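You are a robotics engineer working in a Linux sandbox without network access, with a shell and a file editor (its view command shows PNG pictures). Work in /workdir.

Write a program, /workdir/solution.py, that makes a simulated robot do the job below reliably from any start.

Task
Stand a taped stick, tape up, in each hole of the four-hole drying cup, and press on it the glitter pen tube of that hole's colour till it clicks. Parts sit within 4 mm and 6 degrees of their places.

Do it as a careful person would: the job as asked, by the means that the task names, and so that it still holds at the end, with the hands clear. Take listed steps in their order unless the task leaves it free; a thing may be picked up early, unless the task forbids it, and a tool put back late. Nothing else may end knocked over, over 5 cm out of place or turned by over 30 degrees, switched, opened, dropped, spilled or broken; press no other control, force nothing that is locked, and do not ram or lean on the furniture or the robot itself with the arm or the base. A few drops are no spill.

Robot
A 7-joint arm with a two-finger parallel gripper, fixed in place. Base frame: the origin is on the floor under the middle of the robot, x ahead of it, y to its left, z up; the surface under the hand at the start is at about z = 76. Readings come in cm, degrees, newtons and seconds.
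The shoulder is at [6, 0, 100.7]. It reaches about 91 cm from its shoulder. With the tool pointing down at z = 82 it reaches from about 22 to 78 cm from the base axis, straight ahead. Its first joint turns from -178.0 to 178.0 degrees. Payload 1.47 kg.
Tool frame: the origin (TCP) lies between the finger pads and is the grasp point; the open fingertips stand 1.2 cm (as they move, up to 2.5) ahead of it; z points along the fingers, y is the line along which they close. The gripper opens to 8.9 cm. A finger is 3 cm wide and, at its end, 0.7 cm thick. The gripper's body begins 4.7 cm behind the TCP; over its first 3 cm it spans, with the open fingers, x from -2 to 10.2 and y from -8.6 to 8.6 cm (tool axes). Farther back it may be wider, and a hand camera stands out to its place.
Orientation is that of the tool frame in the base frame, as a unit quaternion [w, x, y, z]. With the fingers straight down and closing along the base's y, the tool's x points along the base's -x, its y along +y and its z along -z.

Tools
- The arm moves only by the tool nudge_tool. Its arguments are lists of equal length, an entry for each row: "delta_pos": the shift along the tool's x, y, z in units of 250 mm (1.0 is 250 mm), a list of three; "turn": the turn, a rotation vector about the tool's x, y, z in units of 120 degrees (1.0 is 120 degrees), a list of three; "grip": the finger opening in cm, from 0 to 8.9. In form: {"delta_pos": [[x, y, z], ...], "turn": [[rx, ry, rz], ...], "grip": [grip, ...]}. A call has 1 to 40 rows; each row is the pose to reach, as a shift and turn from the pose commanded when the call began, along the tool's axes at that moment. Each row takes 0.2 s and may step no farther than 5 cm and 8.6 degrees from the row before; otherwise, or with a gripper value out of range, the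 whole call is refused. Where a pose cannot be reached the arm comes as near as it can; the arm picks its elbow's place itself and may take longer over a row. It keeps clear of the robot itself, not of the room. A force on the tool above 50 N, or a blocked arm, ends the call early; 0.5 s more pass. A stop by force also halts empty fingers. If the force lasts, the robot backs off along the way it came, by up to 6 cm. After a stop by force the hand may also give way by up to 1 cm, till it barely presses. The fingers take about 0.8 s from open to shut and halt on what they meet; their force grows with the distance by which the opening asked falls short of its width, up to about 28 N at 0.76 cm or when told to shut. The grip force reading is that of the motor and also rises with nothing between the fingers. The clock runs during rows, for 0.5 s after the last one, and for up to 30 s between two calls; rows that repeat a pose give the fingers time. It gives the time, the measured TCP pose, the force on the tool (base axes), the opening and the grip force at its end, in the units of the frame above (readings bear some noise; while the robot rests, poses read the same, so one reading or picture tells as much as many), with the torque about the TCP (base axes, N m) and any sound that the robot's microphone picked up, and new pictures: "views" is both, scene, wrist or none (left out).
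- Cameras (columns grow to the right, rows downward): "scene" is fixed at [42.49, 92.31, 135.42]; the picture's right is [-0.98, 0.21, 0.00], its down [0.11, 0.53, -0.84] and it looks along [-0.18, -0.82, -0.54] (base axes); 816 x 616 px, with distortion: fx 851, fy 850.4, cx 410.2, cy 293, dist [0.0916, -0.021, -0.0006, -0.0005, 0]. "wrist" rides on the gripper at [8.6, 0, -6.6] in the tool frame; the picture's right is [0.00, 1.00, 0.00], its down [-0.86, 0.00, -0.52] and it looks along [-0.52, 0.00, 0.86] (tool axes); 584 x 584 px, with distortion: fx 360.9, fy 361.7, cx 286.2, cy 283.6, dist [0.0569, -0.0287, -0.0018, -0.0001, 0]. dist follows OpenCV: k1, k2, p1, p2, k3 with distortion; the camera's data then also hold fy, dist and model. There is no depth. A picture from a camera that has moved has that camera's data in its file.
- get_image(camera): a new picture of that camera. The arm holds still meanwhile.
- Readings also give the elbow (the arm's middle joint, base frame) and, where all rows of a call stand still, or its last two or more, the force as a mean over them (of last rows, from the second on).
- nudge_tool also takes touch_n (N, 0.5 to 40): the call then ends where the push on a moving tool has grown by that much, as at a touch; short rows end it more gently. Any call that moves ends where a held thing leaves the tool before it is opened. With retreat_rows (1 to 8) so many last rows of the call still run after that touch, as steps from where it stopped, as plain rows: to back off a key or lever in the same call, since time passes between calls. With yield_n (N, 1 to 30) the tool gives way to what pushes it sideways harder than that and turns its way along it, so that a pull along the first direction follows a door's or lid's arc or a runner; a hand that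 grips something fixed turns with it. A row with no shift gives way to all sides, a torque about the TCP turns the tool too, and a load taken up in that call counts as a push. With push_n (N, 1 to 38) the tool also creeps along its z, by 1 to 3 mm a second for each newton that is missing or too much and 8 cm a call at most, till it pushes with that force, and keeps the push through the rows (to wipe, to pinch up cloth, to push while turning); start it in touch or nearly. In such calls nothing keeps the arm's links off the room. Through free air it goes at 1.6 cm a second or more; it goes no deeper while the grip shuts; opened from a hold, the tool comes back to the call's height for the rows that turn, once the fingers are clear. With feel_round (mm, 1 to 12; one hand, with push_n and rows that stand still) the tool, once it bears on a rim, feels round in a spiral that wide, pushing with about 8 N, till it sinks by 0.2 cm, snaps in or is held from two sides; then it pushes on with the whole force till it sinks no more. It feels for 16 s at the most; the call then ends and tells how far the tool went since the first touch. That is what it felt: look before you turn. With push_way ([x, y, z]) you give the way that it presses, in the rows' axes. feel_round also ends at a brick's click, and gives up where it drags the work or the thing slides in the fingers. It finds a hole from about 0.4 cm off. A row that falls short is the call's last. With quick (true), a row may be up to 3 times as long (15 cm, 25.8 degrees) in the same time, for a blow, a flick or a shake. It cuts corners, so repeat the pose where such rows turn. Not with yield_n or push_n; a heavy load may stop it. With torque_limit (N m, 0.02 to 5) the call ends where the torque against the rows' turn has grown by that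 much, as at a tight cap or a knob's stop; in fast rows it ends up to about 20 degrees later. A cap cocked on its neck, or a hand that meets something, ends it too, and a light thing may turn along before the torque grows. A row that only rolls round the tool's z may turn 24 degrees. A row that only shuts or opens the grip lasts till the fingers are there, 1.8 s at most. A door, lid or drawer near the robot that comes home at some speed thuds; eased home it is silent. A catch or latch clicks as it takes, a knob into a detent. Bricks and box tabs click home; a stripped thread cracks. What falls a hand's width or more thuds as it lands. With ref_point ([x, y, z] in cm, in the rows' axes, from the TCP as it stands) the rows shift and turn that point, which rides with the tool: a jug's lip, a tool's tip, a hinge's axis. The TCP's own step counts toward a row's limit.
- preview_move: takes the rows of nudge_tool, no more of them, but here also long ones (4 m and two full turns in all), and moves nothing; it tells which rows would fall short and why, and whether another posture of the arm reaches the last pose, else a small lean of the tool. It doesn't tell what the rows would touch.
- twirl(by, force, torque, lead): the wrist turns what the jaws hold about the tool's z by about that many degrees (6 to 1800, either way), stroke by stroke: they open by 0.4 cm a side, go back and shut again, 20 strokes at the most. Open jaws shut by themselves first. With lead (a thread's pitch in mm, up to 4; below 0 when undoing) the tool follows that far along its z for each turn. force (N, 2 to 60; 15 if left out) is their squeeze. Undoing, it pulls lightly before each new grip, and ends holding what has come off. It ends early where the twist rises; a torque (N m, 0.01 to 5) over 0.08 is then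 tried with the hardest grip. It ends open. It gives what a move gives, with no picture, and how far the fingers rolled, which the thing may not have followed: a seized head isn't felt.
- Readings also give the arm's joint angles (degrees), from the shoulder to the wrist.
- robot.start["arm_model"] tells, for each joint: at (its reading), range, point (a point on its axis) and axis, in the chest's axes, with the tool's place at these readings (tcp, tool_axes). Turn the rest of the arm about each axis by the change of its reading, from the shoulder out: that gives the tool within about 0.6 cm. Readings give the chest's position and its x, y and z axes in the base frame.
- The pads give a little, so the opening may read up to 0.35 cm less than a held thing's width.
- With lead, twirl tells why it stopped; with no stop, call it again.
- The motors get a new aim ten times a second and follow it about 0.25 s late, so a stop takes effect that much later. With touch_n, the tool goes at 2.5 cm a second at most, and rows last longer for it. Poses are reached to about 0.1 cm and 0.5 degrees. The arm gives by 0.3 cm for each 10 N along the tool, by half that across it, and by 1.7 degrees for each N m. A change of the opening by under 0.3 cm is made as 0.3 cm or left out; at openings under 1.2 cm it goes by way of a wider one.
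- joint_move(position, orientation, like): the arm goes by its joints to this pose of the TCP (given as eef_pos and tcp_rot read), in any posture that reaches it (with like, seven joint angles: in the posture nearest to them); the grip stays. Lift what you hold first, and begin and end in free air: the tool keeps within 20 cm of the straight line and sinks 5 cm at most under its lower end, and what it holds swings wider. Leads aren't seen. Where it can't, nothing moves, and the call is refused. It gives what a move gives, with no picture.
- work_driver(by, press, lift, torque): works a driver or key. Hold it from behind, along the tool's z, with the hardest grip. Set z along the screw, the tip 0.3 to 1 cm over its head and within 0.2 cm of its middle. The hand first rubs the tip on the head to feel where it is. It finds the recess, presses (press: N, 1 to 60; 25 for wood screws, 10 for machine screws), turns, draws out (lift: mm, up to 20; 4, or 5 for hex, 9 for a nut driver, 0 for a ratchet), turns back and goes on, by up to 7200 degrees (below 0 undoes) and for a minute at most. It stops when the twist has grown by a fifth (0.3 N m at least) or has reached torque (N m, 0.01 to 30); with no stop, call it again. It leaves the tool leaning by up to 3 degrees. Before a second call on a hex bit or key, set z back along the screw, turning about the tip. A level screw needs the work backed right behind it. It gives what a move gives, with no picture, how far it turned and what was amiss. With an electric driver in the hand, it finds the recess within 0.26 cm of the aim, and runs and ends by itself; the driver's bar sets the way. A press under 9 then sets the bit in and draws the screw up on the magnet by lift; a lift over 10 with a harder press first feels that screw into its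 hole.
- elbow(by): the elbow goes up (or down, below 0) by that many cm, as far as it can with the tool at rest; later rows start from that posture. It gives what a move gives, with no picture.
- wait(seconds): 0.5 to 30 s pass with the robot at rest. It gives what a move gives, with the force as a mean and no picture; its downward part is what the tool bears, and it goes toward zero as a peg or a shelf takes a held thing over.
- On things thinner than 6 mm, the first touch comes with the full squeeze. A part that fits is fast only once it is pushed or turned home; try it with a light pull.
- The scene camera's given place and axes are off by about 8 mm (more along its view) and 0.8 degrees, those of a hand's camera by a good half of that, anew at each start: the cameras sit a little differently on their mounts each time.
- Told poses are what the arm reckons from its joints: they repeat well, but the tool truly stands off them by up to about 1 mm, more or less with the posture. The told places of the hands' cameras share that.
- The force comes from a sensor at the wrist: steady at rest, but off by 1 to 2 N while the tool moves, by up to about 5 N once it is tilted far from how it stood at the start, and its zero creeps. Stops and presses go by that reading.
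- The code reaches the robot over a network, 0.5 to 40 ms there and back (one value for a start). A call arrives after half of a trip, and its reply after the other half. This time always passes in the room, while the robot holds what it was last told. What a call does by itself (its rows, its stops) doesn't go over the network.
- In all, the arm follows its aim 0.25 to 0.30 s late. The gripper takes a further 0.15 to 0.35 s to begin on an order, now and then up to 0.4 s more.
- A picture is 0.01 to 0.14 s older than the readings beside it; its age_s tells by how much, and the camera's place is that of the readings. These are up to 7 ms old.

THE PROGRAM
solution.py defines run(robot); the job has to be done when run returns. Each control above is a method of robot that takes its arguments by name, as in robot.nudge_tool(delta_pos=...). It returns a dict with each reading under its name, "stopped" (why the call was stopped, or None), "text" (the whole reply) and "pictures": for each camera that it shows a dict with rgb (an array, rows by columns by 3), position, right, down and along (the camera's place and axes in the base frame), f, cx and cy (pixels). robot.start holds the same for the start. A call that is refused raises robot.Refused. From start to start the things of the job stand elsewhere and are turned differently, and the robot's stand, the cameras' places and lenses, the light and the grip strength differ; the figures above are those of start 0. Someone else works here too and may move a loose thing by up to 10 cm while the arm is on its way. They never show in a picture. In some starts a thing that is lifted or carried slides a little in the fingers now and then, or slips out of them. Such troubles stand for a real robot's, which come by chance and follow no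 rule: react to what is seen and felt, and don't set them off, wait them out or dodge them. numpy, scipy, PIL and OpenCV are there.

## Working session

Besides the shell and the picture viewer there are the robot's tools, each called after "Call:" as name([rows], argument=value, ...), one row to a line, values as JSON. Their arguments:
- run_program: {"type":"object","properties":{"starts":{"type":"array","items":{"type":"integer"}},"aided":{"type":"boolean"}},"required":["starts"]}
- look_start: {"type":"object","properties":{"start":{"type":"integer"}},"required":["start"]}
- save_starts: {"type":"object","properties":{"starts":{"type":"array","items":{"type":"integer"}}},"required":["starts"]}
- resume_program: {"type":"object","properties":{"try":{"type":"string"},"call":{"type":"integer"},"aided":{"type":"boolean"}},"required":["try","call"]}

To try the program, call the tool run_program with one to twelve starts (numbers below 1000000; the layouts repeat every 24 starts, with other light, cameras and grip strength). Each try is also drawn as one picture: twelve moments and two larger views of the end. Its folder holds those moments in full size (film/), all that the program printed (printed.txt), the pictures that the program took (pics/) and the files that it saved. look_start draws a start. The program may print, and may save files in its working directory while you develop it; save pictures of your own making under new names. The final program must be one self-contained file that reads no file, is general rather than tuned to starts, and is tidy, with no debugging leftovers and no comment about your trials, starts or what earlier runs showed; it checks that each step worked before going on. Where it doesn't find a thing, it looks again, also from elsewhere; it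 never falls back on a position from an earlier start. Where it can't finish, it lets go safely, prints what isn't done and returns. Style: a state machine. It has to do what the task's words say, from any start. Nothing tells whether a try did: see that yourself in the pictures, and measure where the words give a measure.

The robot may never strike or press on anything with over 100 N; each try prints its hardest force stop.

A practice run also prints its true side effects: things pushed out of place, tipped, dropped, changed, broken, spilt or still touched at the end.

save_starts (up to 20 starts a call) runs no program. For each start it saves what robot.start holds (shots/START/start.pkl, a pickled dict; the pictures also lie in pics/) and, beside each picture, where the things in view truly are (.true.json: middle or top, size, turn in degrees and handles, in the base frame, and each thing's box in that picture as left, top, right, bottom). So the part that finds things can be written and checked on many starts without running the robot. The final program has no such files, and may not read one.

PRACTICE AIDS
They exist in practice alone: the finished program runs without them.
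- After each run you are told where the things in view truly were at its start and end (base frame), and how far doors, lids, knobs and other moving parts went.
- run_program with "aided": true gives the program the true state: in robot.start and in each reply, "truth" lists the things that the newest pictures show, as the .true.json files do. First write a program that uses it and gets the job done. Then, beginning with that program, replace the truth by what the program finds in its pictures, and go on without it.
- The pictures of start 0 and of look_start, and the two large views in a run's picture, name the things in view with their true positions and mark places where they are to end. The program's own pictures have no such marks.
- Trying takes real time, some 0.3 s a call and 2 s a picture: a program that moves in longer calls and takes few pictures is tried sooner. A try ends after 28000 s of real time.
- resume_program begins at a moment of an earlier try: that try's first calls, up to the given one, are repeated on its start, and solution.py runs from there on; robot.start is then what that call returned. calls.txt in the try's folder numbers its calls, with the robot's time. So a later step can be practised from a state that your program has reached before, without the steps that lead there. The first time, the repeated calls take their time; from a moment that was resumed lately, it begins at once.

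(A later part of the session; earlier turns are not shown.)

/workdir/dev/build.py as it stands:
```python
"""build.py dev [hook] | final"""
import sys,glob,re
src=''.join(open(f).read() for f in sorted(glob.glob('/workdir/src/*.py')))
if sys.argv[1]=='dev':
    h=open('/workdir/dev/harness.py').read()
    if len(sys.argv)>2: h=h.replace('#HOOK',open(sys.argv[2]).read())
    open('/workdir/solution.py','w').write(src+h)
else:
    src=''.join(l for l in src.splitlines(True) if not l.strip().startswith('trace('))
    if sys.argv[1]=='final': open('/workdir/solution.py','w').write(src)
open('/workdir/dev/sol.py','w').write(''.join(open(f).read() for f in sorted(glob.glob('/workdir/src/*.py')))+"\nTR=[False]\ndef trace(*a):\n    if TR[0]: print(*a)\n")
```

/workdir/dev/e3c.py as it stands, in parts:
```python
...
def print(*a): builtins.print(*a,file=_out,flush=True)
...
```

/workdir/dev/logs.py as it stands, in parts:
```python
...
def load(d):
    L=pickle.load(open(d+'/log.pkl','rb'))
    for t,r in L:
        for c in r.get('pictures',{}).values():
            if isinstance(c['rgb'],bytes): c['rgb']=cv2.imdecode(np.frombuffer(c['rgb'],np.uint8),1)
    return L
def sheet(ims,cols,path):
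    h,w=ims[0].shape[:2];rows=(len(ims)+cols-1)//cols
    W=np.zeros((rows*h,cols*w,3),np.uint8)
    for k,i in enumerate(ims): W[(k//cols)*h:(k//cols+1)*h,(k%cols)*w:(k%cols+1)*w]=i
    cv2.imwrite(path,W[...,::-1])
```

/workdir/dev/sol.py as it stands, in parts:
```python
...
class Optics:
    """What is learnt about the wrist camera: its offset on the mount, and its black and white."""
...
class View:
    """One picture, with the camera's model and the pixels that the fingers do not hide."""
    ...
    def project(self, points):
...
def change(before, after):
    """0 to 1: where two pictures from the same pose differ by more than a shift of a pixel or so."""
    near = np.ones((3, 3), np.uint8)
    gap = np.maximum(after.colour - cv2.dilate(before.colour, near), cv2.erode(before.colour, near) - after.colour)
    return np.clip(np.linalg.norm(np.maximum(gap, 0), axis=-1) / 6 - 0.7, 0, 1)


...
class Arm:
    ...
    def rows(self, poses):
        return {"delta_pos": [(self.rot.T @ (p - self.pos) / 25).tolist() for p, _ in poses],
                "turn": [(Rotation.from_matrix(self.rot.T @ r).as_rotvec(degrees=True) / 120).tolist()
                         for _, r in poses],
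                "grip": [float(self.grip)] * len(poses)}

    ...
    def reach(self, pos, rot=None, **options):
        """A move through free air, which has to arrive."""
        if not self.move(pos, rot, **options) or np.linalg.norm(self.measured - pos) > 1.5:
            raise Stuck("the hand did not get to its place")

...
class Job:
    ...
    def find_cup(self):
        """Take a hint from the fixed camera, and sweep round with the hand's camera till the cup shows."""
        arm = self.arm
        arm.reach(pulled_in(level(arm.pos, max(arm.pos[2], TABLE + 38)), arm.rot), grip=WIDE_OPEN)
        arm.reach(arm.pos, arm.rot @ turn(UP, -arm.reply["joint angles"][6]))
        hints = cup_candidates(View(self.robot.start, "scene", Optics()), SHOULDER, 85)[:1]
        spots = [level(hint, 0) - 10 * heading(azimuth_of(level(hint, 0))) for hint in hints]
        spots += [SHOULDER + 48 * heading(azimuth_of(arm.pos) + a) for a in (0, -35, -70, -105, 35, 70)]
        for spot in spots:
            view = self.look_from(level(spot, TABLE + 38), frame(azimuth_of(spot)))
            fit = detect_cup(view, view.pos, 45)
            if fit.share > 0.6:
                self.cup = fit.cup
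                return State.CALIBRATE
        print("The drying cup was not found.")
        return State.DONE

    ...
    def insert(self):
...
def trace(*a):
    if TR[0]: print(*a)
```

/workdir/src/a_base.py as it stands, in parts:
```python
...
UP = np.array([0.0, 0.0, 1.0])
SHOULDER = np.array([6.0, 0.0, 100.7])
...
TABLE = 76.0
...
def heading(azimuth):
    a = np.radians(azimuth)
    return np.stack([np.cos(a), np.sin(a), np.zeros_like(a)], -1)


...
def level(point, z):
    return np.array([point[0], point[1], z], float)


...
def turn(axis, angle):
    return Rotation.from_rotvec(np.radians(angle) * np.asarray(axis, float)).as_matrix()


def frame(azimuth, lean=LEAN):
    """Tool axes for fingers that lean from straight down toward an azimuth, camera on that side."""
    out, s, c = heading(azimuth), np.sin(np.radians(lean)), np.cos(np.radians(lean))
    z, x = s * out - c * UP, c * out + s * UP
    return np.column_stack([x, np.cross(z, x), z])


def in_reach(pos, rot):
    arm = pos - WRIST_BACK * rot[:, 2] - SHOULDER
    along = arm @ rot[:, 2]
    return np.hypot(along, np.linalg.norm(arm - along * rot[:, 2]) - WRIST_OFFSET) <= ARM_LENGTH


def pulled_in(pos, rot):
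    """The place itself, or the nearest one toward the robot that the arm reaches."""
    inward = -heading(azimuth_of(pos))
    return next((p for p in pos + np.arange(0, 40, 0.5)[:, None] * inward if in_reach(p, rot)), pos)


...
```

```bash
cd /workdir && for s in 56 61; do echo == $s; cat runs/010_start$s/out.txt | cut -c1-200 | grep -v "^[0-9]* \(look\|room\|calib\|slot\|hover\|aim\|beside\|placed\|inserted\)" ; done
```

```text
== 56
0 STATE FIND_CUP None
4 STATE CALIBRATE None
16 mount [ 0.26  0.04 -0.65 -0.25  0.03 -0.05] [46.69 46.65 34.38] 0.02
16 STATE SURVEY None
30 sticks [([30.17, 57.93, 93.1 ]), ([26.92, 60.56, 93.1 ]), ([36.65, 52.56, 93.1 ]), ([33.4 , 55.26, 93.1 ])]
30 tubes ('red', ([68.9 , 34.57, 91.8 ]), 0) ('orange', ([57.27, 39.46, 91.8 ]), 22) ('yellow', ([61.11, 37.84, 91.8 ]), 51) ('teal', ([65.  , 36.21, 91.8 ]), 175)
30 STATE NEXT_PART None
30 STATE PICK ('stick', 'teal')
41 STATE CARRY ('stick', 'teal')
49 STATE INSERT ('stick', 'teal')
50 STATE RELEASE ('stick', 'teal')
55 STATE NEXT_PART ('stick', 'teal')
55 STATE PICK ('stick', 'yellow')
66 STATE CARRY ('stick', 'yellow')
74 STATE INSERT ('stick', 'yellow')
75 STATE RELEASE ('stick', 'yellow')
80 STATE NEXT_PART ('stick', 'yellow')
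80 STATE PICK ('stick', 'orange')
91 STATE CARRY ('stick', 'orange')
99 STATE INSERT ('stick', 'orange')
100 STATE RELEASE ('stick', 'orange')
105 STATE NEXT_PART ('stick', 'orange')
105 STATE PICK ('stick', 'red')
116 STATE CARRY ('stick', 'red')
118 EVENT HOOK: the held thing left the tool [] [33.88, 55.3, 111.36]
118 STATE SEARCH ('stick', 'red')
132 fallen [36.05 69.82 78.16] [52.41 69.82 76.03] 1.00
141 fitted [35.9  70.62 76.5 ] [52.34 69.24 76.56] 0.84
154 STATE NEXT_PART ('stick', 'red')
154 STATE PICK ('tube', 'orange')
165 STATE CARRY ('tube', 'orange')
172 EVENT HOOK: the held thing left the tool [] [44.24, 45.1, 108.93]
172 STATE SEARCH ('tube', 'orange')
186 fallen [ 44.28  44.99 107.13] [44.28 44.15 93.16] 0.80
191 ERROR Traceback (most recent call last):
  File "solution.py", line 1019, in run
    _job = _make(spy); _job.run()
                       ~~~~~~~~^^
  File "solution.py", line 956, in run
    state = getattr(self, state.name.lower())()
  File "solution.py", line 935, in search
    views = [self.look_down(rod.middle + d) for d in (8 * side, 14 * rod.axis, -8 * side, -14 * rod.axis)]
             ~~~~~~~~~~~~~~^^^^^^^^^^^^^^^^
  File "solution.py", line 921, in look_down
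    return self.look_from(pos, rot)
           ~~~~~~~~~~~~~~^^^^^^^^^^
  File "solution.py", line 727, in look_from
    self.travel(pulled_in(pos, rot), rot)
    ~~~~~~~~~~~^^^^^^^^^^^^^^^^^^^^^^^^^^
  File "solution.py", line 722, in travel
    arm.reach(p, r)
    ~~~~~~~~~^^^^^^
  File "solution.py", line 632, in reach
    raise Stuck("the hand did not get to its place")
<run_path>.Stuck: the hand did not get to its place

191 END clock 282.00 cpu 6.19
== 61
0 STATE FIND_CUP None
5 STATE CALIBRATE None
17 mount [ 0.53 -0.05 -0.83 -0.34 -0.25  0.57] [54.69 40.37 21.71] 0.02
17 STATE SURVEY None
31 sticks [([49.15, 49.86, 93.1 ]), ([46.91, 53.47, 93.1 ]), ([42.49, 60.6 , 93.1 ]), ([44.71, 57.04, 93.1 ])]
31 tubes ('red', ([67.95, 13.19, 91.8 ]), 0) ('orange', ([65.21, 25.52, 91.8 ]), 20) ('yellow', ([66.1 , 21.34, 91.8 ]), 48) ('teal', ([66.99, 17.3 , 91.8 ]), 171)
31 STATE NEXT_PART None
31 STATE PICK ('stick', 'orange')
42 STATE CARRY ('stick', 'orange')
50 STATE INSERT ('stick', 'orange')
51 STATE RELEASE ('stick', 'orange')
56 STATE NEXT_PART ('stick', 'orange')
56 STATE PICK ('stick', 'teal')
67 STATE CARRY ('stick', 'teal')
75 STATE INSERT ('stick', 'teal')
76 STATE RELEASE ('stick', 'teal')
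81 STATE NEXT_PART ('stick', 'teal')
81 STATE PICK ('stick', 'red')
92 STATE CARRY ('stick', 'red')
100 STATE INSERT ('stick', 'red')
101 STATE RELEASE ('stick', 'red')
106 STATE NEXT_PART ('stick', 'red')
106 STATE PICK ('stick', 'yellow')
117 STATE CARRY ('stick', 'yellow')
118 EVENT HOOK: the held thing left the tool [] [42.52, 60.44, 111.51]
118 STATE SEARCH ('stick', 'yellow')
132 fallen [30.81 64.21 78.76] [31.51 56.56 93.36] 0.87
141 fitted [30.12 66.13 80.22] [32.82 57.75 94.17] 0.26
141 STATE NEXT_PART ('stick', 'yellow')
141 STATE PICK ('tube', 'red')
152 STATE CARRY ('tube', 'red')
158 EVENT HOOK: the held thing left the tool [] [51.84, 39.31, 109.01]
158 STATE SEARCH ('tube', 'red')
172 fallen [70.57 59.   79.44] [80.9  67.74 75.86] 0.87
181 fitted [73.37 60.42 77.67] [83.42 70.04 76.1 ] 0.53
194 STATE NEXT_PART ('tube', 'red')
194 STATE PICK ('tube', 'teal')
205 STATE CARRY ('tube', 'teal')
206 EVENT HOOK: the held thing left the tool [] [67.08, 17.14, 109.63]
206 STATE SEARCH ('tube', 'teal')
220 fallen [51.41 21.38 79.15] [60.35 11.06 76.05] 1.00
229 fitted [51.15 21.46 76.92] [60.31 10.88 76.63] 0.60
242 STATE NEXT_PART ('tube', 'teal')
242 STATE PICK ('tube', 'orange')
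253 STATE CARRY ('tube', 'orange')
258 EVENT HOOK: the held thing left the tool [] [55.82, 37.81, 109.66]
258 STATE SEARCH ('tube', 'orange')
272 fallen [55.79 36.88 91.95] [ 55.79  36.88 105.95] 0.81
279 EVENT None ['heard: thud'] [52.3, 26.95, 93.02]
283 fitted [55.77 34.59 91.66] [ 55.97  36.51 105.52] 0.21
283 STATE NEXT_PART ('tube', 'orange')
283 STATE VERIFY ('tube', 'orange')
286 END clock 421.90 cpu 9.47
```

View /workdir/runs/010_start50/film.png

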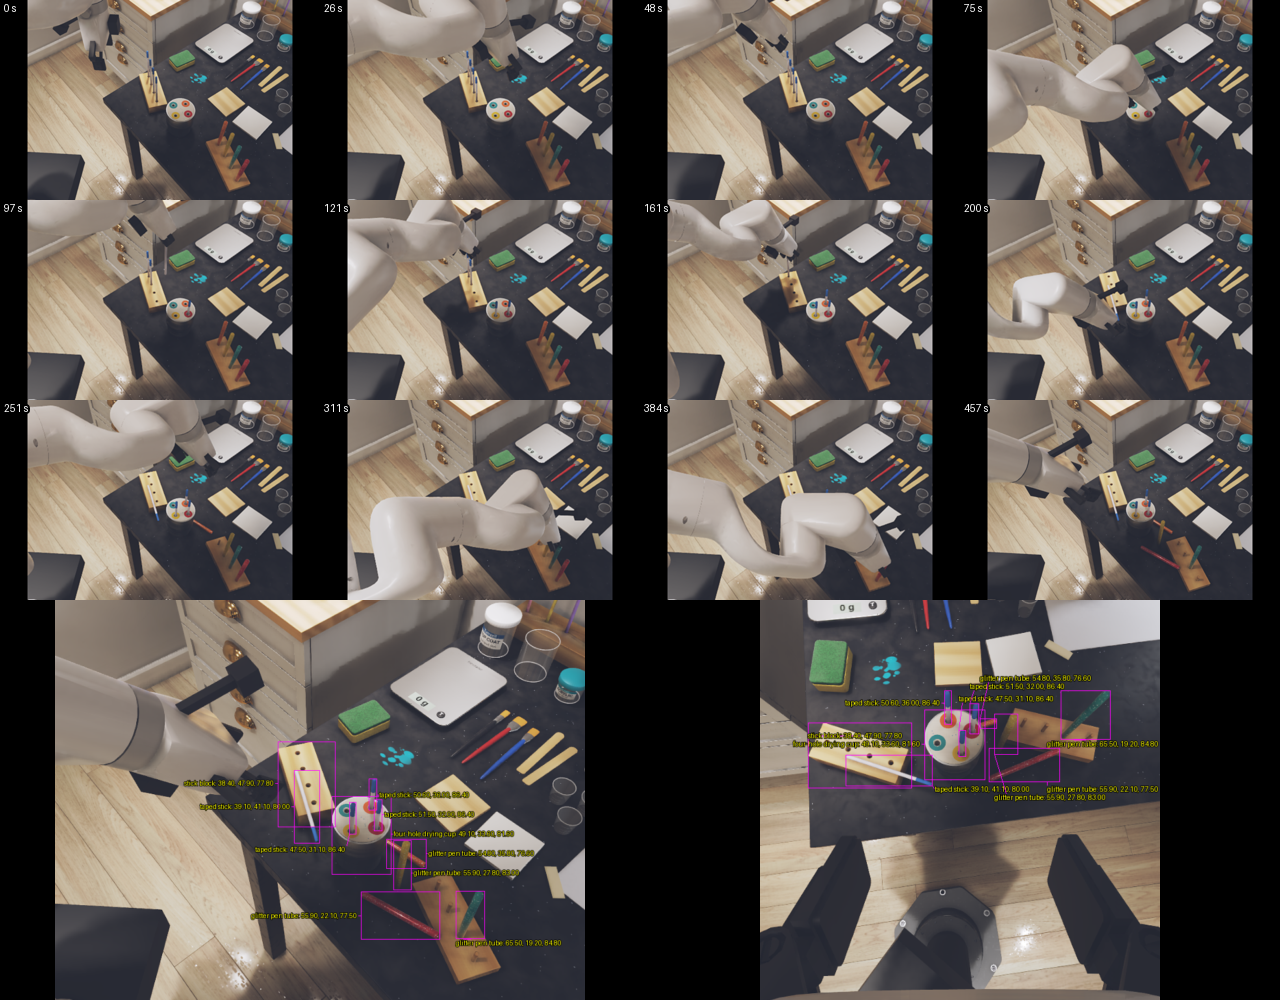

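```bash
cd /workdir && python dev/build.py none && cat > tmp/ends.py <<'E'
import sys; sys.path.insert(0,'dev')
from sol import *; import logs
cases=[(50,184,196,[49.18,39.74,77.18],[60.7,31.8,76.73]),(50,287,299,[61.98,18.43,78.44],[50.04,25.53,76.7]),(61,220,230,[51.15,21.46,76.92],[60.31,10.88,76.63]),(61,172,182,[73.37,60.42,77.67],[83.42,70.04,76.1])]
mounts={50:[-0.28,0.4,-0.28,0.37,0.56,-0.26],61:[0.53,-0.05,-0.83,-0.34,-0.25,0.57]}
ims=[]
for s,a,b,p,q in cases:
    L=logs.load('runs/010_start%d'%s); o=Optics(); o.mount=np.array(mounts[s])
    rs=[r for n,r in L[a:b] if 'wrist' in r['pictures']][-4:]
    print([ (t['name'],t['centre'],t.get('yaw'),t.get('tilt')) for t in rs[-1]['truth'] if 'tube' in t['name']])
    for e in (p,q):
      for r in rs:
        v=View(r,'wrist',o); px=v.project(np.array(e,float))
        im=cv2.getRectSubPix(r['pictures']['wrist']['rgb'],(50,50),tuple(map(float,px)))
        ims.append(cv2.resize(im,(150,150),interpolation=cv2.INTER_CUBIC))
logs.sheet(ims,8,'tmp/ends.png')
E
python tmp/ends.py; grep -n "preview" dev/e*.py dev/v*.py | head
```

```text
[('glitter pen tube', [65.5, 19.2, 84.8], -68.0, 0), ('glitter pen tube', [54.8, 35.8, 76.6], -124.0, 90), ('glitter pen tube', [67.1, 15.3, 84.8], -68.0, 0), ('glitter pen tube', [63.9, 23.1, 84.8], -68.0, 0)]
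[('glitter pen tube', [65.5, 19.2, 84.8], -68.0, 0), ('glitter pen tube', [54.8, 35.8, 76.6], -124.0, 90), ('glitter pen tube', [55.9, 22.1, 77.5], -68.0, 97), ('glitter pen tube', [55.9, 27.8, 83.0], 2.0, 0)]
[('glitter pen tube', [55.5, 16.2, 76.6], 41.0, 90), ('glitter pen tube', [65.1, 25.3, 84.8], -78.0, 0), ('glitter pen tube', [51.8, 39.1, 98.8], -91.0, 0), ('glitter pen tube', [66.0, 21.2, 84.8], -78.0, 0)]
[('glitter pen tube', [66.9, 17.1, 84.8], -78.0, 0), ('glitter pen tube', [65.1, 25.3, 84.8], -78.0, 0), ('glitter pen tube', [51.8, 39.1, 98.8], -91.0, 0), ('glitter pen tube', [66.0, 21.2, 84.8], -78.0, 0)]
```

View /workdir/tmp/ends.png

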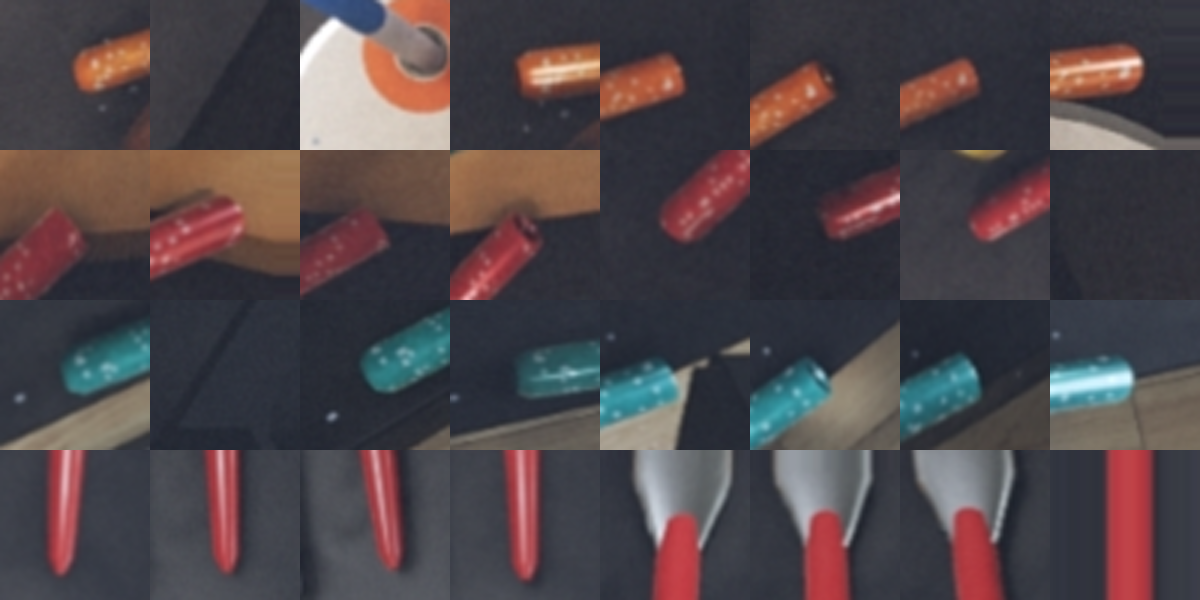

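```bash
cd /workdir && cat > tmp/chg.py <<'E'
import sys; sys.path.insert(0,'dev')
from sol import *; import logs
np.set_printoptions(precision=2,suppress=True,linewidth=200)
L=logs.load('runs/010_start61'); o=Optics(); o.mount=np.array([0.53,-0.05,-0.83,-0.34,-0.25,0.57])
pic=lambda a,b:[r for n,r in L[a:b] if 'wrist' in r['pictures']]
A=pic(18,32); B=pic(119,133); C=pic(159,173)
print(len(A),len(B),len(C))
ims=[]
for k in (0,1,5):
    a,c=B[k],C[k]
    va,vc=View(a,'wrist',o),View(c,'wrist',o)
    print(np.array(a['eef_pos'])-c['eef_pos'], Rotation.from_matrix(va.rot.T@vc.rot).as_rotvec(degrees=True), np.array(a['joint angles'])-c['joint angles'], va.rgb.mean((0,1)), vc.rgb.mean((0,1)))
    ims+=[a['pictures']['wrist']['rgb'],c['pictures']['wrist']['rgb'],np.dstack([change(va,vc)*255]*3).astype(np.uint8)]
ims=[cv2.resize(i,(420,420),interpolation=cv2.INTER_AREA) for i in ims]
logs.sheet(ims,3,'tmp/chg.png')
E
python tmp/chg.py
```

```text
6 6 6
[-0.13 -0.05  0.04] [-0.15  0.05  0.04] [-88.4 -37.8  65.6   1.   39.5  -2.4 -22.7] [96.84 98.44 98.39] [104.95 106.5  106.49]
[-0.08  0.07  0.09] [-0.05 -0.13 -0.03] [-60.2 -10.2  54.4   0.   13.   -0.6  -8.3] [105.87 106.14 103.73] [117.15 117.32 114.63]
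[-0.08 -0.01  0.04] [-0.27 -0.08 -0.3 ] [-41.2 -39.6  13.7   3.4  51.  -14.5 -30.3] [95.17 95.82 97.97] [ 97.44  98.06 100.04]
```

View /workdir/tmp/chg.png

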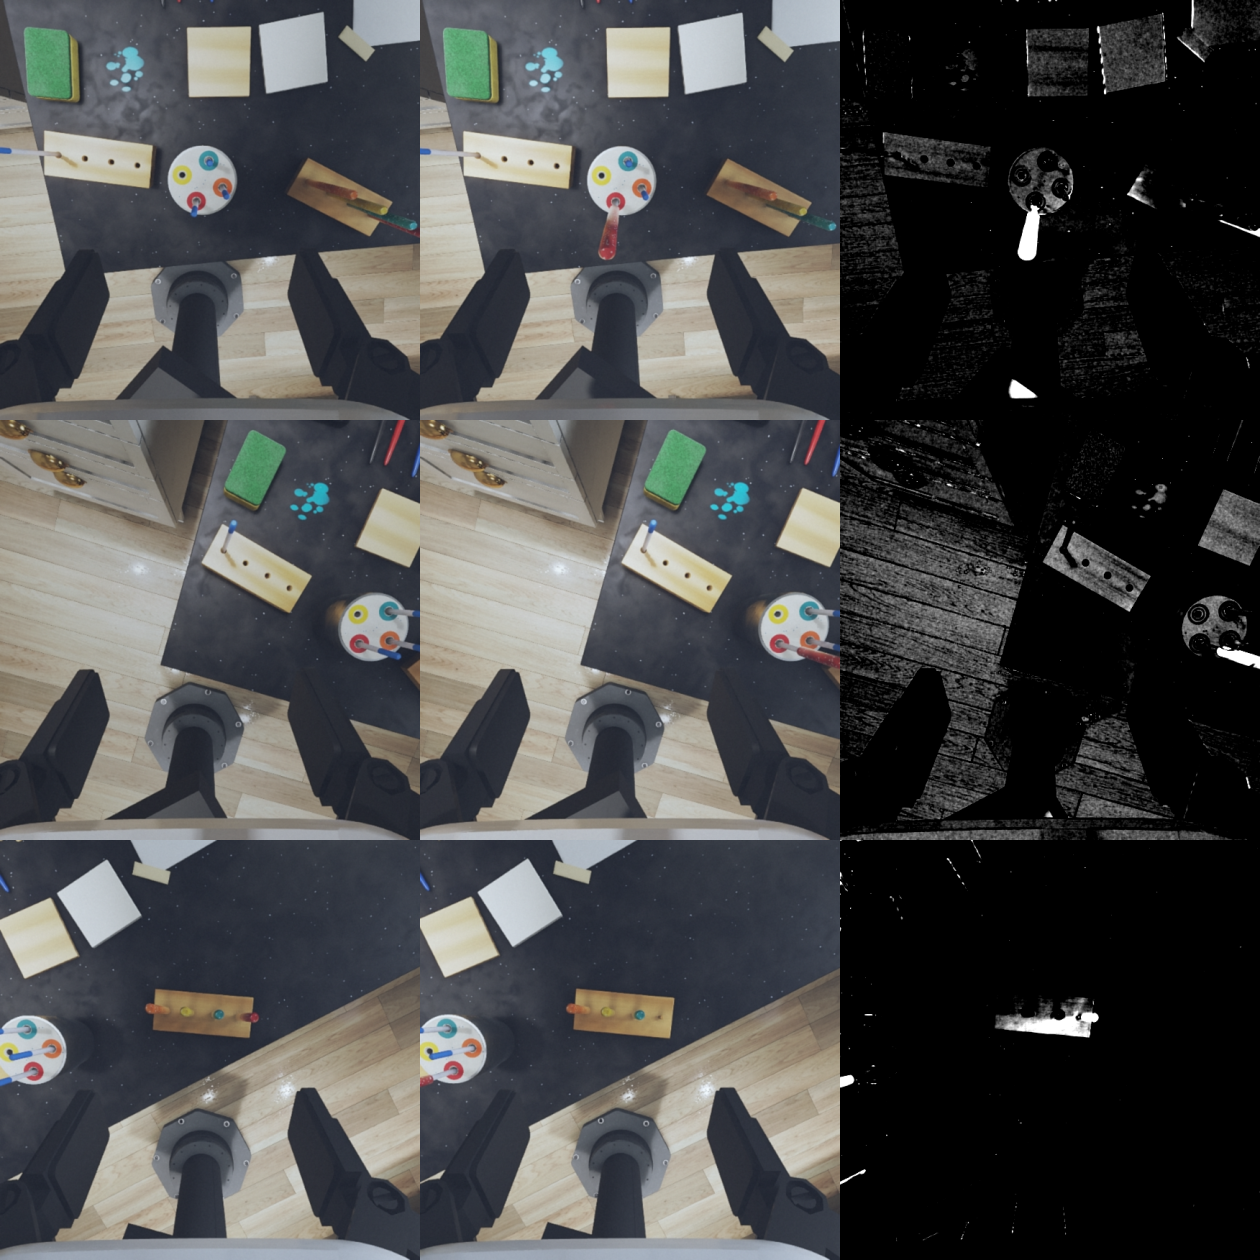

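```bash
cd /workdir && cat > tmp/elb.py <<'E'
import pickle,numpy as np,glob
np.set_printoptions(precision=0,suppress=True,linewidth=220)
for d in ['009_start48','009_start49','010_start50','010_start61']:
    L=pickle.load(open('runs/%s/log.pkl'%d,'rb'))
    e=np.array([r['elbow'] for n,r in L]); j=np.array([r['joint angles'] for n,r in L])
    print(d,'elbow z',e[::12,2]); print('  J3',j[::12,2]); print('  min',j.min(0),'max',j.max(0))
print(L[5][1]['text']); print([k for k in L[5][1]])
E
python tmp/elb.py; cat dev/kin.py; grep -rl preview runs/*/calls.txt | head -3; sed -n 1,90p dev/e3q.py
```

```text
009_start48 elbow z [122. 127. 120. 129. 130. 127. 130. 128. 130. 130. 130. 130. 130. 130. 130. 130. 129. 130. 130. 130. 130. 130.]
  J3 [-44.   2.  19.  34.  39.  31.  32.  33.  38.  34.  38.  31.  28.  42.   6.  30.  26.  21.  30.  21.  25.  22.]
  min [ -41.  -59.  -44.   99.  -34.   17. -136.] max [ 88.   6.  77. 155.  33. 109.  75.]
009_start49 elbow z [127. 130. 120. 129. 130. 129. 130. 128. 129. 128. 130. 130. 130. 129. 126. 128. 130. 130. 129. 129. 128.]
  J3 [-35.  55.  20.  39.  34.  40.  36.  35.  27.  38.  34.  30.  33.  43.  40.  46.  47.  55.  55.  57.  54.]
  min [ -43.  -62.  -35.   88.  -40.   18. -140.] max [ 70.  26.  62. 158.  42.  96.  68.]
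010_start50 elbow z [130. 130. 120. 130. 130. 130. 130. 129. 130. 130. 130. 130. 130. 130. 130. 120. 129. 120. 126. 118. 130. 128. 130. 130. 128. 130. 121.]
  J3 [ 0. 56. 24. 55. 50. 67. 52. 60. 66. 72. 71. 34. 50. 33. 66. 24. 48. 24. 50. 27. 50. 52. 34. 43. 26. 34. 19.]
  min [ -68.  -63.  -23.   90.  -46.   13. -120.] max [ 60.  26. 125. 155.  48.  91.  79.]
010_start61 elbow z [122. 130. 127. 127. 128. 129. 126. 128. 129. 130. 122. 130. 130. 129. 122. 113. 117. 115. 116. 114. 113. 113. 120. 113.]
  J3 [ 41. 141. 160. 142. 132. 137. 136. 140. 129. 125. 143. 114.  83.  71. 137.  64. 134.  83. 134. 109. 134.  86. 109. 108.]
  min [-124.  -50.   27.   51.  -95.   13.  -55.] max [ 22.  78. 160. 153.  33. 110. 130.]
clock: 10.8
eef_pos: [48.47, 33.56, 114.07]
tcp_rot: [-0.072, 0.922, 0.321, 0.204]
contact_force: [-0.2, -0.3, 0.2]
mean force: [-0.13, -0.24, 0.22]
wrist_torque: [0.06, 0.02, 0.0]
width: 8.48
grasp_force: 0.0
joint angles: [-34.1, -16.9, 62.7, 104.1, 21.2, 59.7, -14.4]
elbow: [3.49, 7.38, 129.4]
joints allow a turn about the tool's z of: [210.0, -170.0]
chest position: [-0.0, -0.01, 100.71]
chest axes: [[1.0, 0.0, 0.0], [0.0, 1.0, 0.0], [0.0, 0.0, 1.0]]
['stopped', 'text', 'clock', 'eef_pos', 'tcp_rot', 'contact_force', 'mean force', 'wrist_torque', 'width', 'grasp_force', 'joint angles', 'elbow', "joints allow a turn about the tool's z of", 'chest position', 'chest axes', 'truth', 'pictures', '_kw']
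import numpy as np,pickle
from scipy.spatial.transform import Rotation as Rot
from scipy.optimize import least_squares
d=pickle.load(open('/workdir/shots/0/start.pkl','rb'))
M=d['arm_model']
def fk(q):
    R=np.eye(3);t=np.zeros(3)
    for a,p,x,qq in zip(M['at'],M['point'],M['axis'],q):
        x=np.array(x)/np.linalg.norm(x);p=np.array(p)
        Ri=Rot.from_rotvec(x*np.radians(qq-a)).as_matrix()
        t=t+R@(p-Ri@p);R=R@Ri
    return R@np.array(M['tcp'])+t+[0,0,100.7],R@np.array(M['tool_axes']).T
def frame(az,tilt):
    a,t=np.radians([az,tilt]);o=np.array([np.cos(a),np.sin(a),0]);u=np.array([0,0,1.])
    z=np.sin(t)*o-np.cos(t)*u;x=-np.cos(t)*o-np.sin(t)*u
    return np.column_stack([x,np.cross(z,x),z])
lo,hi=np.array(M['range']).T
def ik(p,R,q0):
    def f(q):
        pp,RR=fk(q)
        return np.r_[pp-p,np.degrees(Rot.from_matrix(RR@R.T).as_rotvec()),0.003*(q-q0)]
    r=least_squares(f,np.clip(q0,lo+9,hi-9),bounds=(lo+8,hi-8))
    return r.x,np.abs(r.fun[:6]).max()
if __name__=='__main__':
  for tilt in (0,25,32,40):
    for r,z in ((46,92),(73,92),(73,108),(71,112),(71,122)):
        s=''
        for da in (-60,-40,-20,0,20,40):
            p=np.array([6+r*np.cos(.8),r*np.sin(.8),z])
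            q,e=ik(p,frame(46+da,tilt),np.array([60,10,-20,80,-10,70,-150.]))
            s+=' | %4.1f J3 %4.0f J7 %4.0f'%(e,q[2],q[6])
        print(tilt,r,z,s)
T=25
def near(r,name,p):
    L=things(r,name)
    return min(L,key=lambda t:np.linalg.norm(np.array(t['centre'])-p)) if L else None
def rel(a,r,name,half):
    t=near(r,name,a.p-UP*(half-1.2));az=np.degrees(np.arctan2(a.R[1,2],a.R[0,2]))
    d=np.array(t['centre'])-a.p
    print('        in hand: out %.2f side %.2f top %.2f'%(d@outw(az),d@outw(az+90),d[2]+half),'tilt',t.get('tilt'),t.get('foot_top_z'))
    return d
def holes_of(r):
    c=things(r,'four-hole drying cup')[0];cup=np.array(c['centre']);cup[2]=87.2
    return cup,[cup+2.85*outw(c['yaw']+45+90*k) for k in range(4)]
def inward(p,rmax):
    p=np.array(p,float);r=np.hypot(p[0]-6,p[1])
    return p-outw(azim(p))*max(0,r-rmax)
def lost(a,name):
    a.move(a.cp,hold=8,tag='wait')
    r=a.move(inward([*a.cp[:2],114],60),grip=6,tag='lost',views='both')
    print('LOST',[(t['centre'],t.get('tilt'),t.get('yaw')) for t in things(r,name) if t.get('tilt',90)>10])
def run(robot):
    a=Arm(robot)
    try:
        cup,holes=holes_of(robot.start)
        az=azim(cup)
        a.move([*a.p[:2],116],grip=6,tag='rise')
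        r=a.move(inward(cup-10*outw(az)+UP*30,58),frame(az,T),views='both',tag='survey')
        for da in (-18,18):
            r=a.move(np.array([6,0,117])+52*outw(az+da),frame(az+da,T),views='none',tag='survey')
        cup,holes=holes_of(r)
        for da,back,z,t in ():
            r=a.move(inward([*(cup-back*outw(az+da))[:2],z],66),frame(az+da,t),views='none',tag='calib')
        r=a.move(inward([*(cup-10*outw(az))[:2],112],60),frame(az,T),views='both',tag='mid')
        sb=np.array(things(r,'stick block')[0]['centre']);pb=np.array(things(r,'peg block')[0]['centre'])
        st=[np.array(t['centre']) for t in things(r,'taped stick')]
        tu=[np.array(t['centre']) for t in things(r,'glitter pen tube')]
        tu.sort(key=lambda p:-azim(p))
        tubeof={0:0,2:1,1:2,3:3}
        for name,half,dia in (('taped stick',8.25,.7),('glitter pen tube',7,1.2)):
            stick=half>8
            order=sorted(range(4),key=lambda k:-np.linalg.norm(holes[k]-(sb if stick else pb)))
            for i,k in enumerate(order):
                s=(st[i] if stick else tu[tubeof[k]])+UP*half;az=azim(s)
                zt=111.5 if stick else 110
                a.move(inward([*(s-7*outw(az))[:2],zt],66),frame(az,T),grip=dia+1.7,tag='to')
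                r=a.move(s-7*outw(az)+UP*9,frame(az,T),views='none',tag='look')
                s=np.array(near(r,name,s-UP*half)['centre'])+UP*half;az=azim(s)
                r=a.move(s-1*outw(az)+UP*5,frame(az,T),views='none',tag='close')
                s=np.array(near(r,name,s-UP*half)['centre'])+UP*half
                a.move(s+UP*4,tag='over')
                a.move(s-UP*1.2,step=1.5,tag='at')
                a.move(grip=0,tag='shut')
                r=a.move(a.cp+UP*4.5,step=1,tag='lift',views='none');rel(a,r,name,half)
                if r['width']<dia-.3: lost(a,name);continue
                r=a.move(inward([*a.cp[:2],zt],70),step=2,tag='lift2')
                cup,holes=holes_of(a.log[[j for j,(t,x) in enumerate(a.log) if things(x,'four-hole drying cup')][-1]][1]);h=holes[k];az=azim(h)
                way=(sb if stick else pb)-cup;way[2]=0;way/=np.linalg.norm(way)
                r=a.move(inward([*(cup+9*way)[:2],zt],68),frame(az,T),step=2.5,tag='carry',views='none');rel(a,r,name,half)
                if r['width']<dia-.3: lost(a,name);continue
                r=a.move(inward([*(cup+5*way-7*outw(az))[:2],zt],68),frame(az,T),step=2.5,tag='carry2',views='none');d=rel(a,r,name,half)
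                if r['width']<dia-.3: lost(a,name);continue
                cup,holes=holes_of(r);h=holes[k]
                if not stick:
                    h2=np.array(near(r,'taped stick',h)['centre'])+UP*8.25
                    if np.linalg.norm((h2-h)[:2])>1: return
                    h=h2
                g=h-d+UP*half
                a.move([*(g+4*way)[:2],zt],step=2.5,tag='side')
                a.move([*g[:2],zt],step=2.5,tag='above')
                r=a.move(g+UP*1.2,step=2.5,tag='hover',views='none');d=rel(a,r,name,half)
                if r['width']<dia-.3: lost(a,name);continue
                g=h-d+UP*half
                a.move(a.cp+(g+UP*.6-a.p),tag='fix')
                if stick:
                    r=a.move(a.cp-UP*10.2,step=.5,touch_n=8,tag='down')
                else:
                    r=a.move(a.cp-UP*4.2,step=.5,touch_n=5,tag='down')
                    for j in range(14):
                        r=a.move(a.cp-UP*.15,hold=2,tag='press')
                        if 'heard' in r['text']: break
                    a.move(a.cp+UP*.15*(j+1),tag='ease')
                a.move(grip=dia+1.2,tag='open')
                r=a.move(a.cp+UP*5,step=2,tag='up',views='none')
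                print('        placed',near(r,name,h+UP*(0 if stick else 4)),'hole',holes[k].round(2))
                a.move(inward([*a.cp[:2],zt],68),tag='up2')
    finally:
        try: a.move(a.cp,views='both',tag='end')
        finally: a.save()
```

```bash
cd /workdir && cat > /tmp/h.py <<'E'
class Exp(Job):
    def run(self):
        arm=self.arm
        arm.reach(pulled_in(level(arm.pos, TABLE + 40), arm.rot), grip=2)
        arm.reach(arm.pos, arm.rot @ turn(UP, -arm.reply["joint angles"][6]))
        az=40.
        arm.reach(level(SHOULDER+52*heading(az),TABLE+38),frame(az))
        r=self.robot._r.preview_move(**arm.rows([(level(SHOULDER+50*heading(az),94),frame(az,90))]))
        trace(r)
        r=self.robot._r.preview_move(**arm.rows([(level(SHOULDER+60*heading(az),104),frame(az,75))]))
        trace(r)
        r=self.robot._r.preview_move(**arm.rows([(level(SHOULDER+60*heading(az),104),frame(az,75)),(level(SHOULDER+90*heading(az),80),frame(az,0)),(level(SHOULDER+60*heading(az),104),frame(az,25))]))
        trace(r)
        t0=_time.time()
        for lean in (75,90):
          for rad in (46,52,60,70):
            for z in (94,104):
              s=''
              for da in range(-120,121,30):
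                p=level(SHOULDER+rad*heading(az),z); R=frame(az+da,lean)
                r=self.robot._r.preview_move(**arm.rows([(level(p,110),R),(p,R)]))
                s+=' %s%s'%('x' if 'short' in r['text'] and 'no row' not in r['text'].lower() else 'o', '+' if in_reach(p,R) else '-')
              trace(lean,rad,z,s)
        for rad in (40,46,55,65,70,74):
              s=''
              for da in (-179,-170,-160,-135,-90,0,90,135,160,170,179):
                p=level(SHOULDER+rad*heading(az),78.6); R=frame(az+da,0)
                r=self.robot._r.preview_move(**arm.rows([(level(SHOULDER+rad*heading(az),95),R),(p,R)]))
                s+=' %s%s'%('x' if 'short' in r['text'] and 'no row' not in r['text'].lower() else 'o', '+' if in_reach(p,R) else '-')
              trace('down',rad,s)
        trace(_time.time()-t0, r)
def _make(spy): return Exp(spy)
E
python dev/build.py dev /tmp/h.py
```

```text
(no output)
```

Call:
run_program(starts=[50], aided=true)

```text
start 50: the program ran to its end; ended at 10 s after 216 calls; force stops 0; side effects: none; picture: runs/011_start50/film.png
truly, at the start (base frame, cm): four-hole drying cup middle [49.1, 33.6, 81.6], turned 13.0 degrees; taped stick middle [36.2, 53.9, 84.8], turned -71.0 degrees; taped stick middle [37.6, 49.9, 84.8], turned -71.0 degrees; taped stick middle [39.0, 45.9, 84.8], turned -71.0 degrees; taped stick middle [40.4, 42.0, 84.8], turned -71.0 degrees; glitter pen tube middle [65.5, 19.2, 84.8], turned -68.0 degrees; glitter pen tube middle [62.3, 27.0, 84.8], turned -68.0 degrees; glitter pen tube middle [67.1, 15.3, 84.8], turned -68.0 degrees; glitter pen tube middle [63.9, 23.1, 84.8], turned -68.0 degrees; stick block middle [38.3, 47.9, 77.8], turned -71.0 degrees
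truly, at the end (base frame, cm): four-hole drying cup middle [49.1, 33.6, 81.6], turned 13.0 degrees; taped stick middle [36.2, 53.9, 84.8], turned -71.0 degrees; taped stick middle [37.6, 49.9, 84.8], turned -71.0 degrees; taped stick middle [39.0, 45.9, 84.8], turned -71.0 degrees; taped stick middle [40.4, 42.0, 84.8], turned -71.0 degrees; glitter pen tube middle [65.5, 19.2, 84.8], turned -68.0 degrees; glitter pen tube middle [62.3, 27.0, 84.8], turned -68.0 degrees; glitter pen tube middle [67.1, 15.3, 84.8], turned -68.0 degrees; glitter pen tube middle [63.9, 23.1, 84.8], turned -68.0 degrees; stick block middle [38.3, 47.9, 77.8], turned -71.0 degrees; peg block middle [64.7, 21.2, 78.3], turned -68.0 degrees; wooden coaster middle [66.4, 46.0, 76.4], turned -50.0 degrees
```

```bash
cd /workdir && cat runs/011_start50/out.txt | cut -c1-900
```

```text
3 {'stopped': None, 'text': 'every row is in reach', 'every row is in reach': '', 'truth': [{'name': 'four-hole drying cup', 'centre': [49.1, 33.6, 81.6], 'size': [9.5, 9.3, 11.2], 'yaw': 13.0, 'tilt': 0, 'foot_top_z': [76.0, 87.2]}, {'name': 'taped stick', 'centre': [36.2, 53.9, 84.8], 'size': [0.7, 0.7, 16.5], 'yaw': -71.0, 'tilt': 0, 'foot_top_z': [76.6, 93.1]}, {'name': 'taped stick', 'centre': [37.6, 49.9, 84.8], 'size': [0.7, 0.7, 16.5], 'yaw': -71.0, 'tilt': 0, 'foot_top_z': [76.6, 93.1]}, {'name': 'taped stick', 'centre': [39.0, 45.9, 84.8], 'size': [0.7, 0.7, 16.5], 'yaw': -71.0, 'tilt': 0, 'foot_top_z': [76.6, 93.1]}, {'name': 'taped stick', 'centre': [40.4, 42.0, 84.8], 'size': [0.7, 0.7, 16.5], 'yaw': -71.0, 'tilt': 0, 'foot_top_z': [76.6, 93.1]}, {'name': 'glitter pen tube', 'centre': [65.5, 19.2, 84.8], 'size': [1.2, 1.2, 14.0], 'yaw': -68.0, 'tilt': 0, 'foot_top_z': [77.8,
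3 {'stopped': None, 'text': 'every row is in reach', 'every row is in reach': '', 'truth': [{'name': 'four-hole drying cup', 'centre': [49.1, 33.6, 81.6], 'size': [9.5, 9.3, 11.2], 'yaw': 13.0, 'tilt': 0, 'foot_top_z': [76.0, 87.2]}, {'name': 'taped stick', 'centre': [36.2, 53.9, 84.8], 'size': [0.7, 0.7, 16.5], 'yaw': -71.0, 'tilt': 0, 'foot_top_z': [76.6, 93.1]}, {'name': 'taped stick', 'centre': [37.6, 49.9, 84.8], 'size': [0.7, 0.7, 16.5], 'yaw': -71.0, 'tilt': 0, 'foot_top_z': [76.6, 93.1]}, {'name': 'taped stick', 'centre': [39.0, 45.9, 84.8], 'size': [0.7, 0.7, 16.5], 'yaw': -71.0, 'tilt': 0, 'foot_top_z': [76.6, 93.1]}, {'name': 'taped stick', 'centre': [40.4, 42.0, 84.8], 'size': [0.7, 0.7, 16.5], 'yaw': -71.0, 'tilt': 0, 'foot_top_z': [76.6, 93.1]}, {'name': 'glitter pen tube', 'centre': [65.5, 19.2, 84.8], 'size': [1.2, 1.2, 14.0], 'yaw': -68.0, 'tilt': 0, 'foot_top_z': [77.8,
3 {'stopped': None, 'text': 'would fall short: row 2, 3 (row 2: the arm is stretched; short by 11.5 cm and 23.0 degrees; another posture of the arm reaches the last pose)', 'would fall short': 'row 2, 3 (row 2: the arm is stretched; short by 11.5 cm and 23.0 degrees; another posture of the arm reaches the last pose)', 'truth': [{'name': 'four-hole drying cup', 'centre': [49.1, 33.6, 81.6], 'size': [9.5, 9.3, 11.2], 'yaw': 13.0, 'tilt': 0, 'foot_top_z': [76.0, 87.2]}, {'name': 'taped stick', 'centre': [36.2, 53.9, 84.8], 'size': [0.7, 0.7, 16.5], 'yaw': -71.0, 'tilt': 0, 'foot_top_z': [76.6, 93.1]}, {'name': 'taped stick', 'centre': [37.6, 49.9, 84.8], 'size': [0.7, 0.7, 16.5], 'yaw': -71.0, 'tilt': 0, 'foot_top_z': [76.6, 93.1]}, {'name': 'taped stick', 'centre': [39.0, 45.9, 84.8], 'size': [0.7, 0.7, 16.5], 'yaw': -71.0, 'tilt': 0, 'foot_top_z': [76.6, 93.1]}, {'name': 'taped stick', 'c
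3 75 46 94  o+ o+ o+ o+ o+ o+ o+ o+ o+
3 75 46 104  o+ o+ o+ o+ o+ o+ o+ o+ o+
3 75 52 94  o+ o+ o+ o+ o+ o+ o+ o+ o+
3 75 52 104  o- o+ o+ o+ o+ o+ o+ o+ o-
3 75 60 94  x- o+ o+ o+ o+ o+ o+ o+ x-
3 75 60 104  x- o+ o+ o+ o+ o+ o+ o+ x-
3 75 70 94  x- x- o+ o+ o+ o+ o+ x- x-
3 75 70 104  x- x- o+ o+ o+ o+ o+ x- x-
3 90 46 94  o+ o+ o+ o+ o+ o+ o+ o+ o+
3 90 46 104  o+ o+ o+ o+ o+ o+ o+ o+ o+
3 90 52 94  o- o+ o+ o+ o+ o+ o+ o+ o-
3 90 52 104  o- o+ o+ o+ o+ o+ o+ o+ o-
3 90 60 94  x- o+ o+ o+ o+ o+ o+ o+ x-
3 90 60 104  x- o+ o+ o+ o+ o+ o+ o+ x-
3 90 70 94  x- x- o+ o+ o+ o+ o+ x- x-
3 90 70 104  x- x- o+ o+ o+ o+ o+ x- x-
3 down 40  o+ o+ o+ o+ o+ o+ o+ o+ o+ o+ o+
3 down 46  o+ o+ o+ o+ o+ o+ o+ o+ o+ o+ o+
3 down 55  o+ o+ o+ o+ o+ o+ o+ o+ o+ o+ o+
3 down 65  o+ o+ o+ o+ o+ o+ o+ o+ o+ o+ o+
3 down 70  o+ o+ o+ o+ o+ o+ o+ x+ o+ o+ o+
3 down 74  x- x- x- x- x- x- x- x- x- x- x-
3 49.57 {'stopped': None, 'text': 'would fall short: row 1, 2 (row 1: the arm is stretched; short by 5.8 cm and 35.0 degrees; no clear posture reaches the last pose from here; it does with the tool turned by [9.0, -12.0, 0.0] degrees about the base axes)', 'would fall short': 'row 1, 2 (row 1: the arm is stretched; short by 5.8 cm and 35.0 degrees; no clear posture reaches the last pose from here; it does with the tool turned by [9.0, -12.0, 0.0] degrees about the base axes)', 'truth': [{'name': 'four-hole drying cup', 'centre': [49.1, 33.6, 81.6], 'size': [9.5, 9.3, 11.2], 'yaw': 13.0, 'tilt': 0, 'foot_top_z': [76.0, 87.2]}, {'name': 'taped stick', 'centre': [36.2, 53.9, 84.8], 'size': [0.7, 0.7, 16.5], 'yaw': -71.0, 'tilt': 0, 'foot_top_z': [76.6, 93.1]}, {'name': 'taped stick', 'centre': [37.6, 49.9, 84.8], 'size': [0.7, 0.7, 16.5], 'yaw': -71.0, 'tilt': 0, 'foot_top_z': [76.6, 93.1]}
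3 END clock 7.00 cpu 0.24
```

```bash
cd /workdir && grep -n "beside" runs/009_start48/out.txt | cut -c1-120; cat > tmp/held.py <<'E'
import sys; sys.path.insert(0,'dev')
from sol import *; import logs,re
ims=[]
for d in ('009_start48','009_start49'):
  L=logs.load('runs/'+d)
  ks=[int(l.split()[0]) for l in open('runs/%s/out.txt'%d) if 'beside' in l]
  for k in (ks[0],ks[4],ks[7]):
    im=L[k][1]['pictures']['wrist']['rgb'][130:530,140:440]
    ims.append(cv2.resize(im,None,fx=1.3,fy=1.3,interpolation=cv2.INTER_CUBIC))
logs.sheet(ims,3,'tmp/held.png')
E
python tmp/held.py
```

```text
26:45 beside [-0.05 -0.03 -0.01] 1.00 tip [ 0.11 -0.08  0.  ] 0.86
39:70 beside [-0.05 -0.02 -0.02] 0.97 tip [-0.06 -0.11  0.  ] 0.82
52:95 beside [0.03 0.   0.04] 0.95 tip [-0.   -0.03  0.  ] 0.88
65:120 beside [-0.01 -0.01  0.  ] 0.92 tip [-0.06 -0.17  0.  ] 0.88
78:145 beside [0.08 0.15 0.01] 0.90 tip [-0.18 -0.15  0.  ] 0.68
92:175 beside [ 0.02 -0.01 -0.02] 0.90 tip [ 0.04 -0.05  0.  ] 0.69
106:205 beside [ 0.01  0.   -0.03] 0.89 tip [-0.05 -0.    0.  ] 0.69
120:235 beside [-0.03  0.01  0.01] 0.77 tip [-0.03 -0.02  0.  ] 0.70
```

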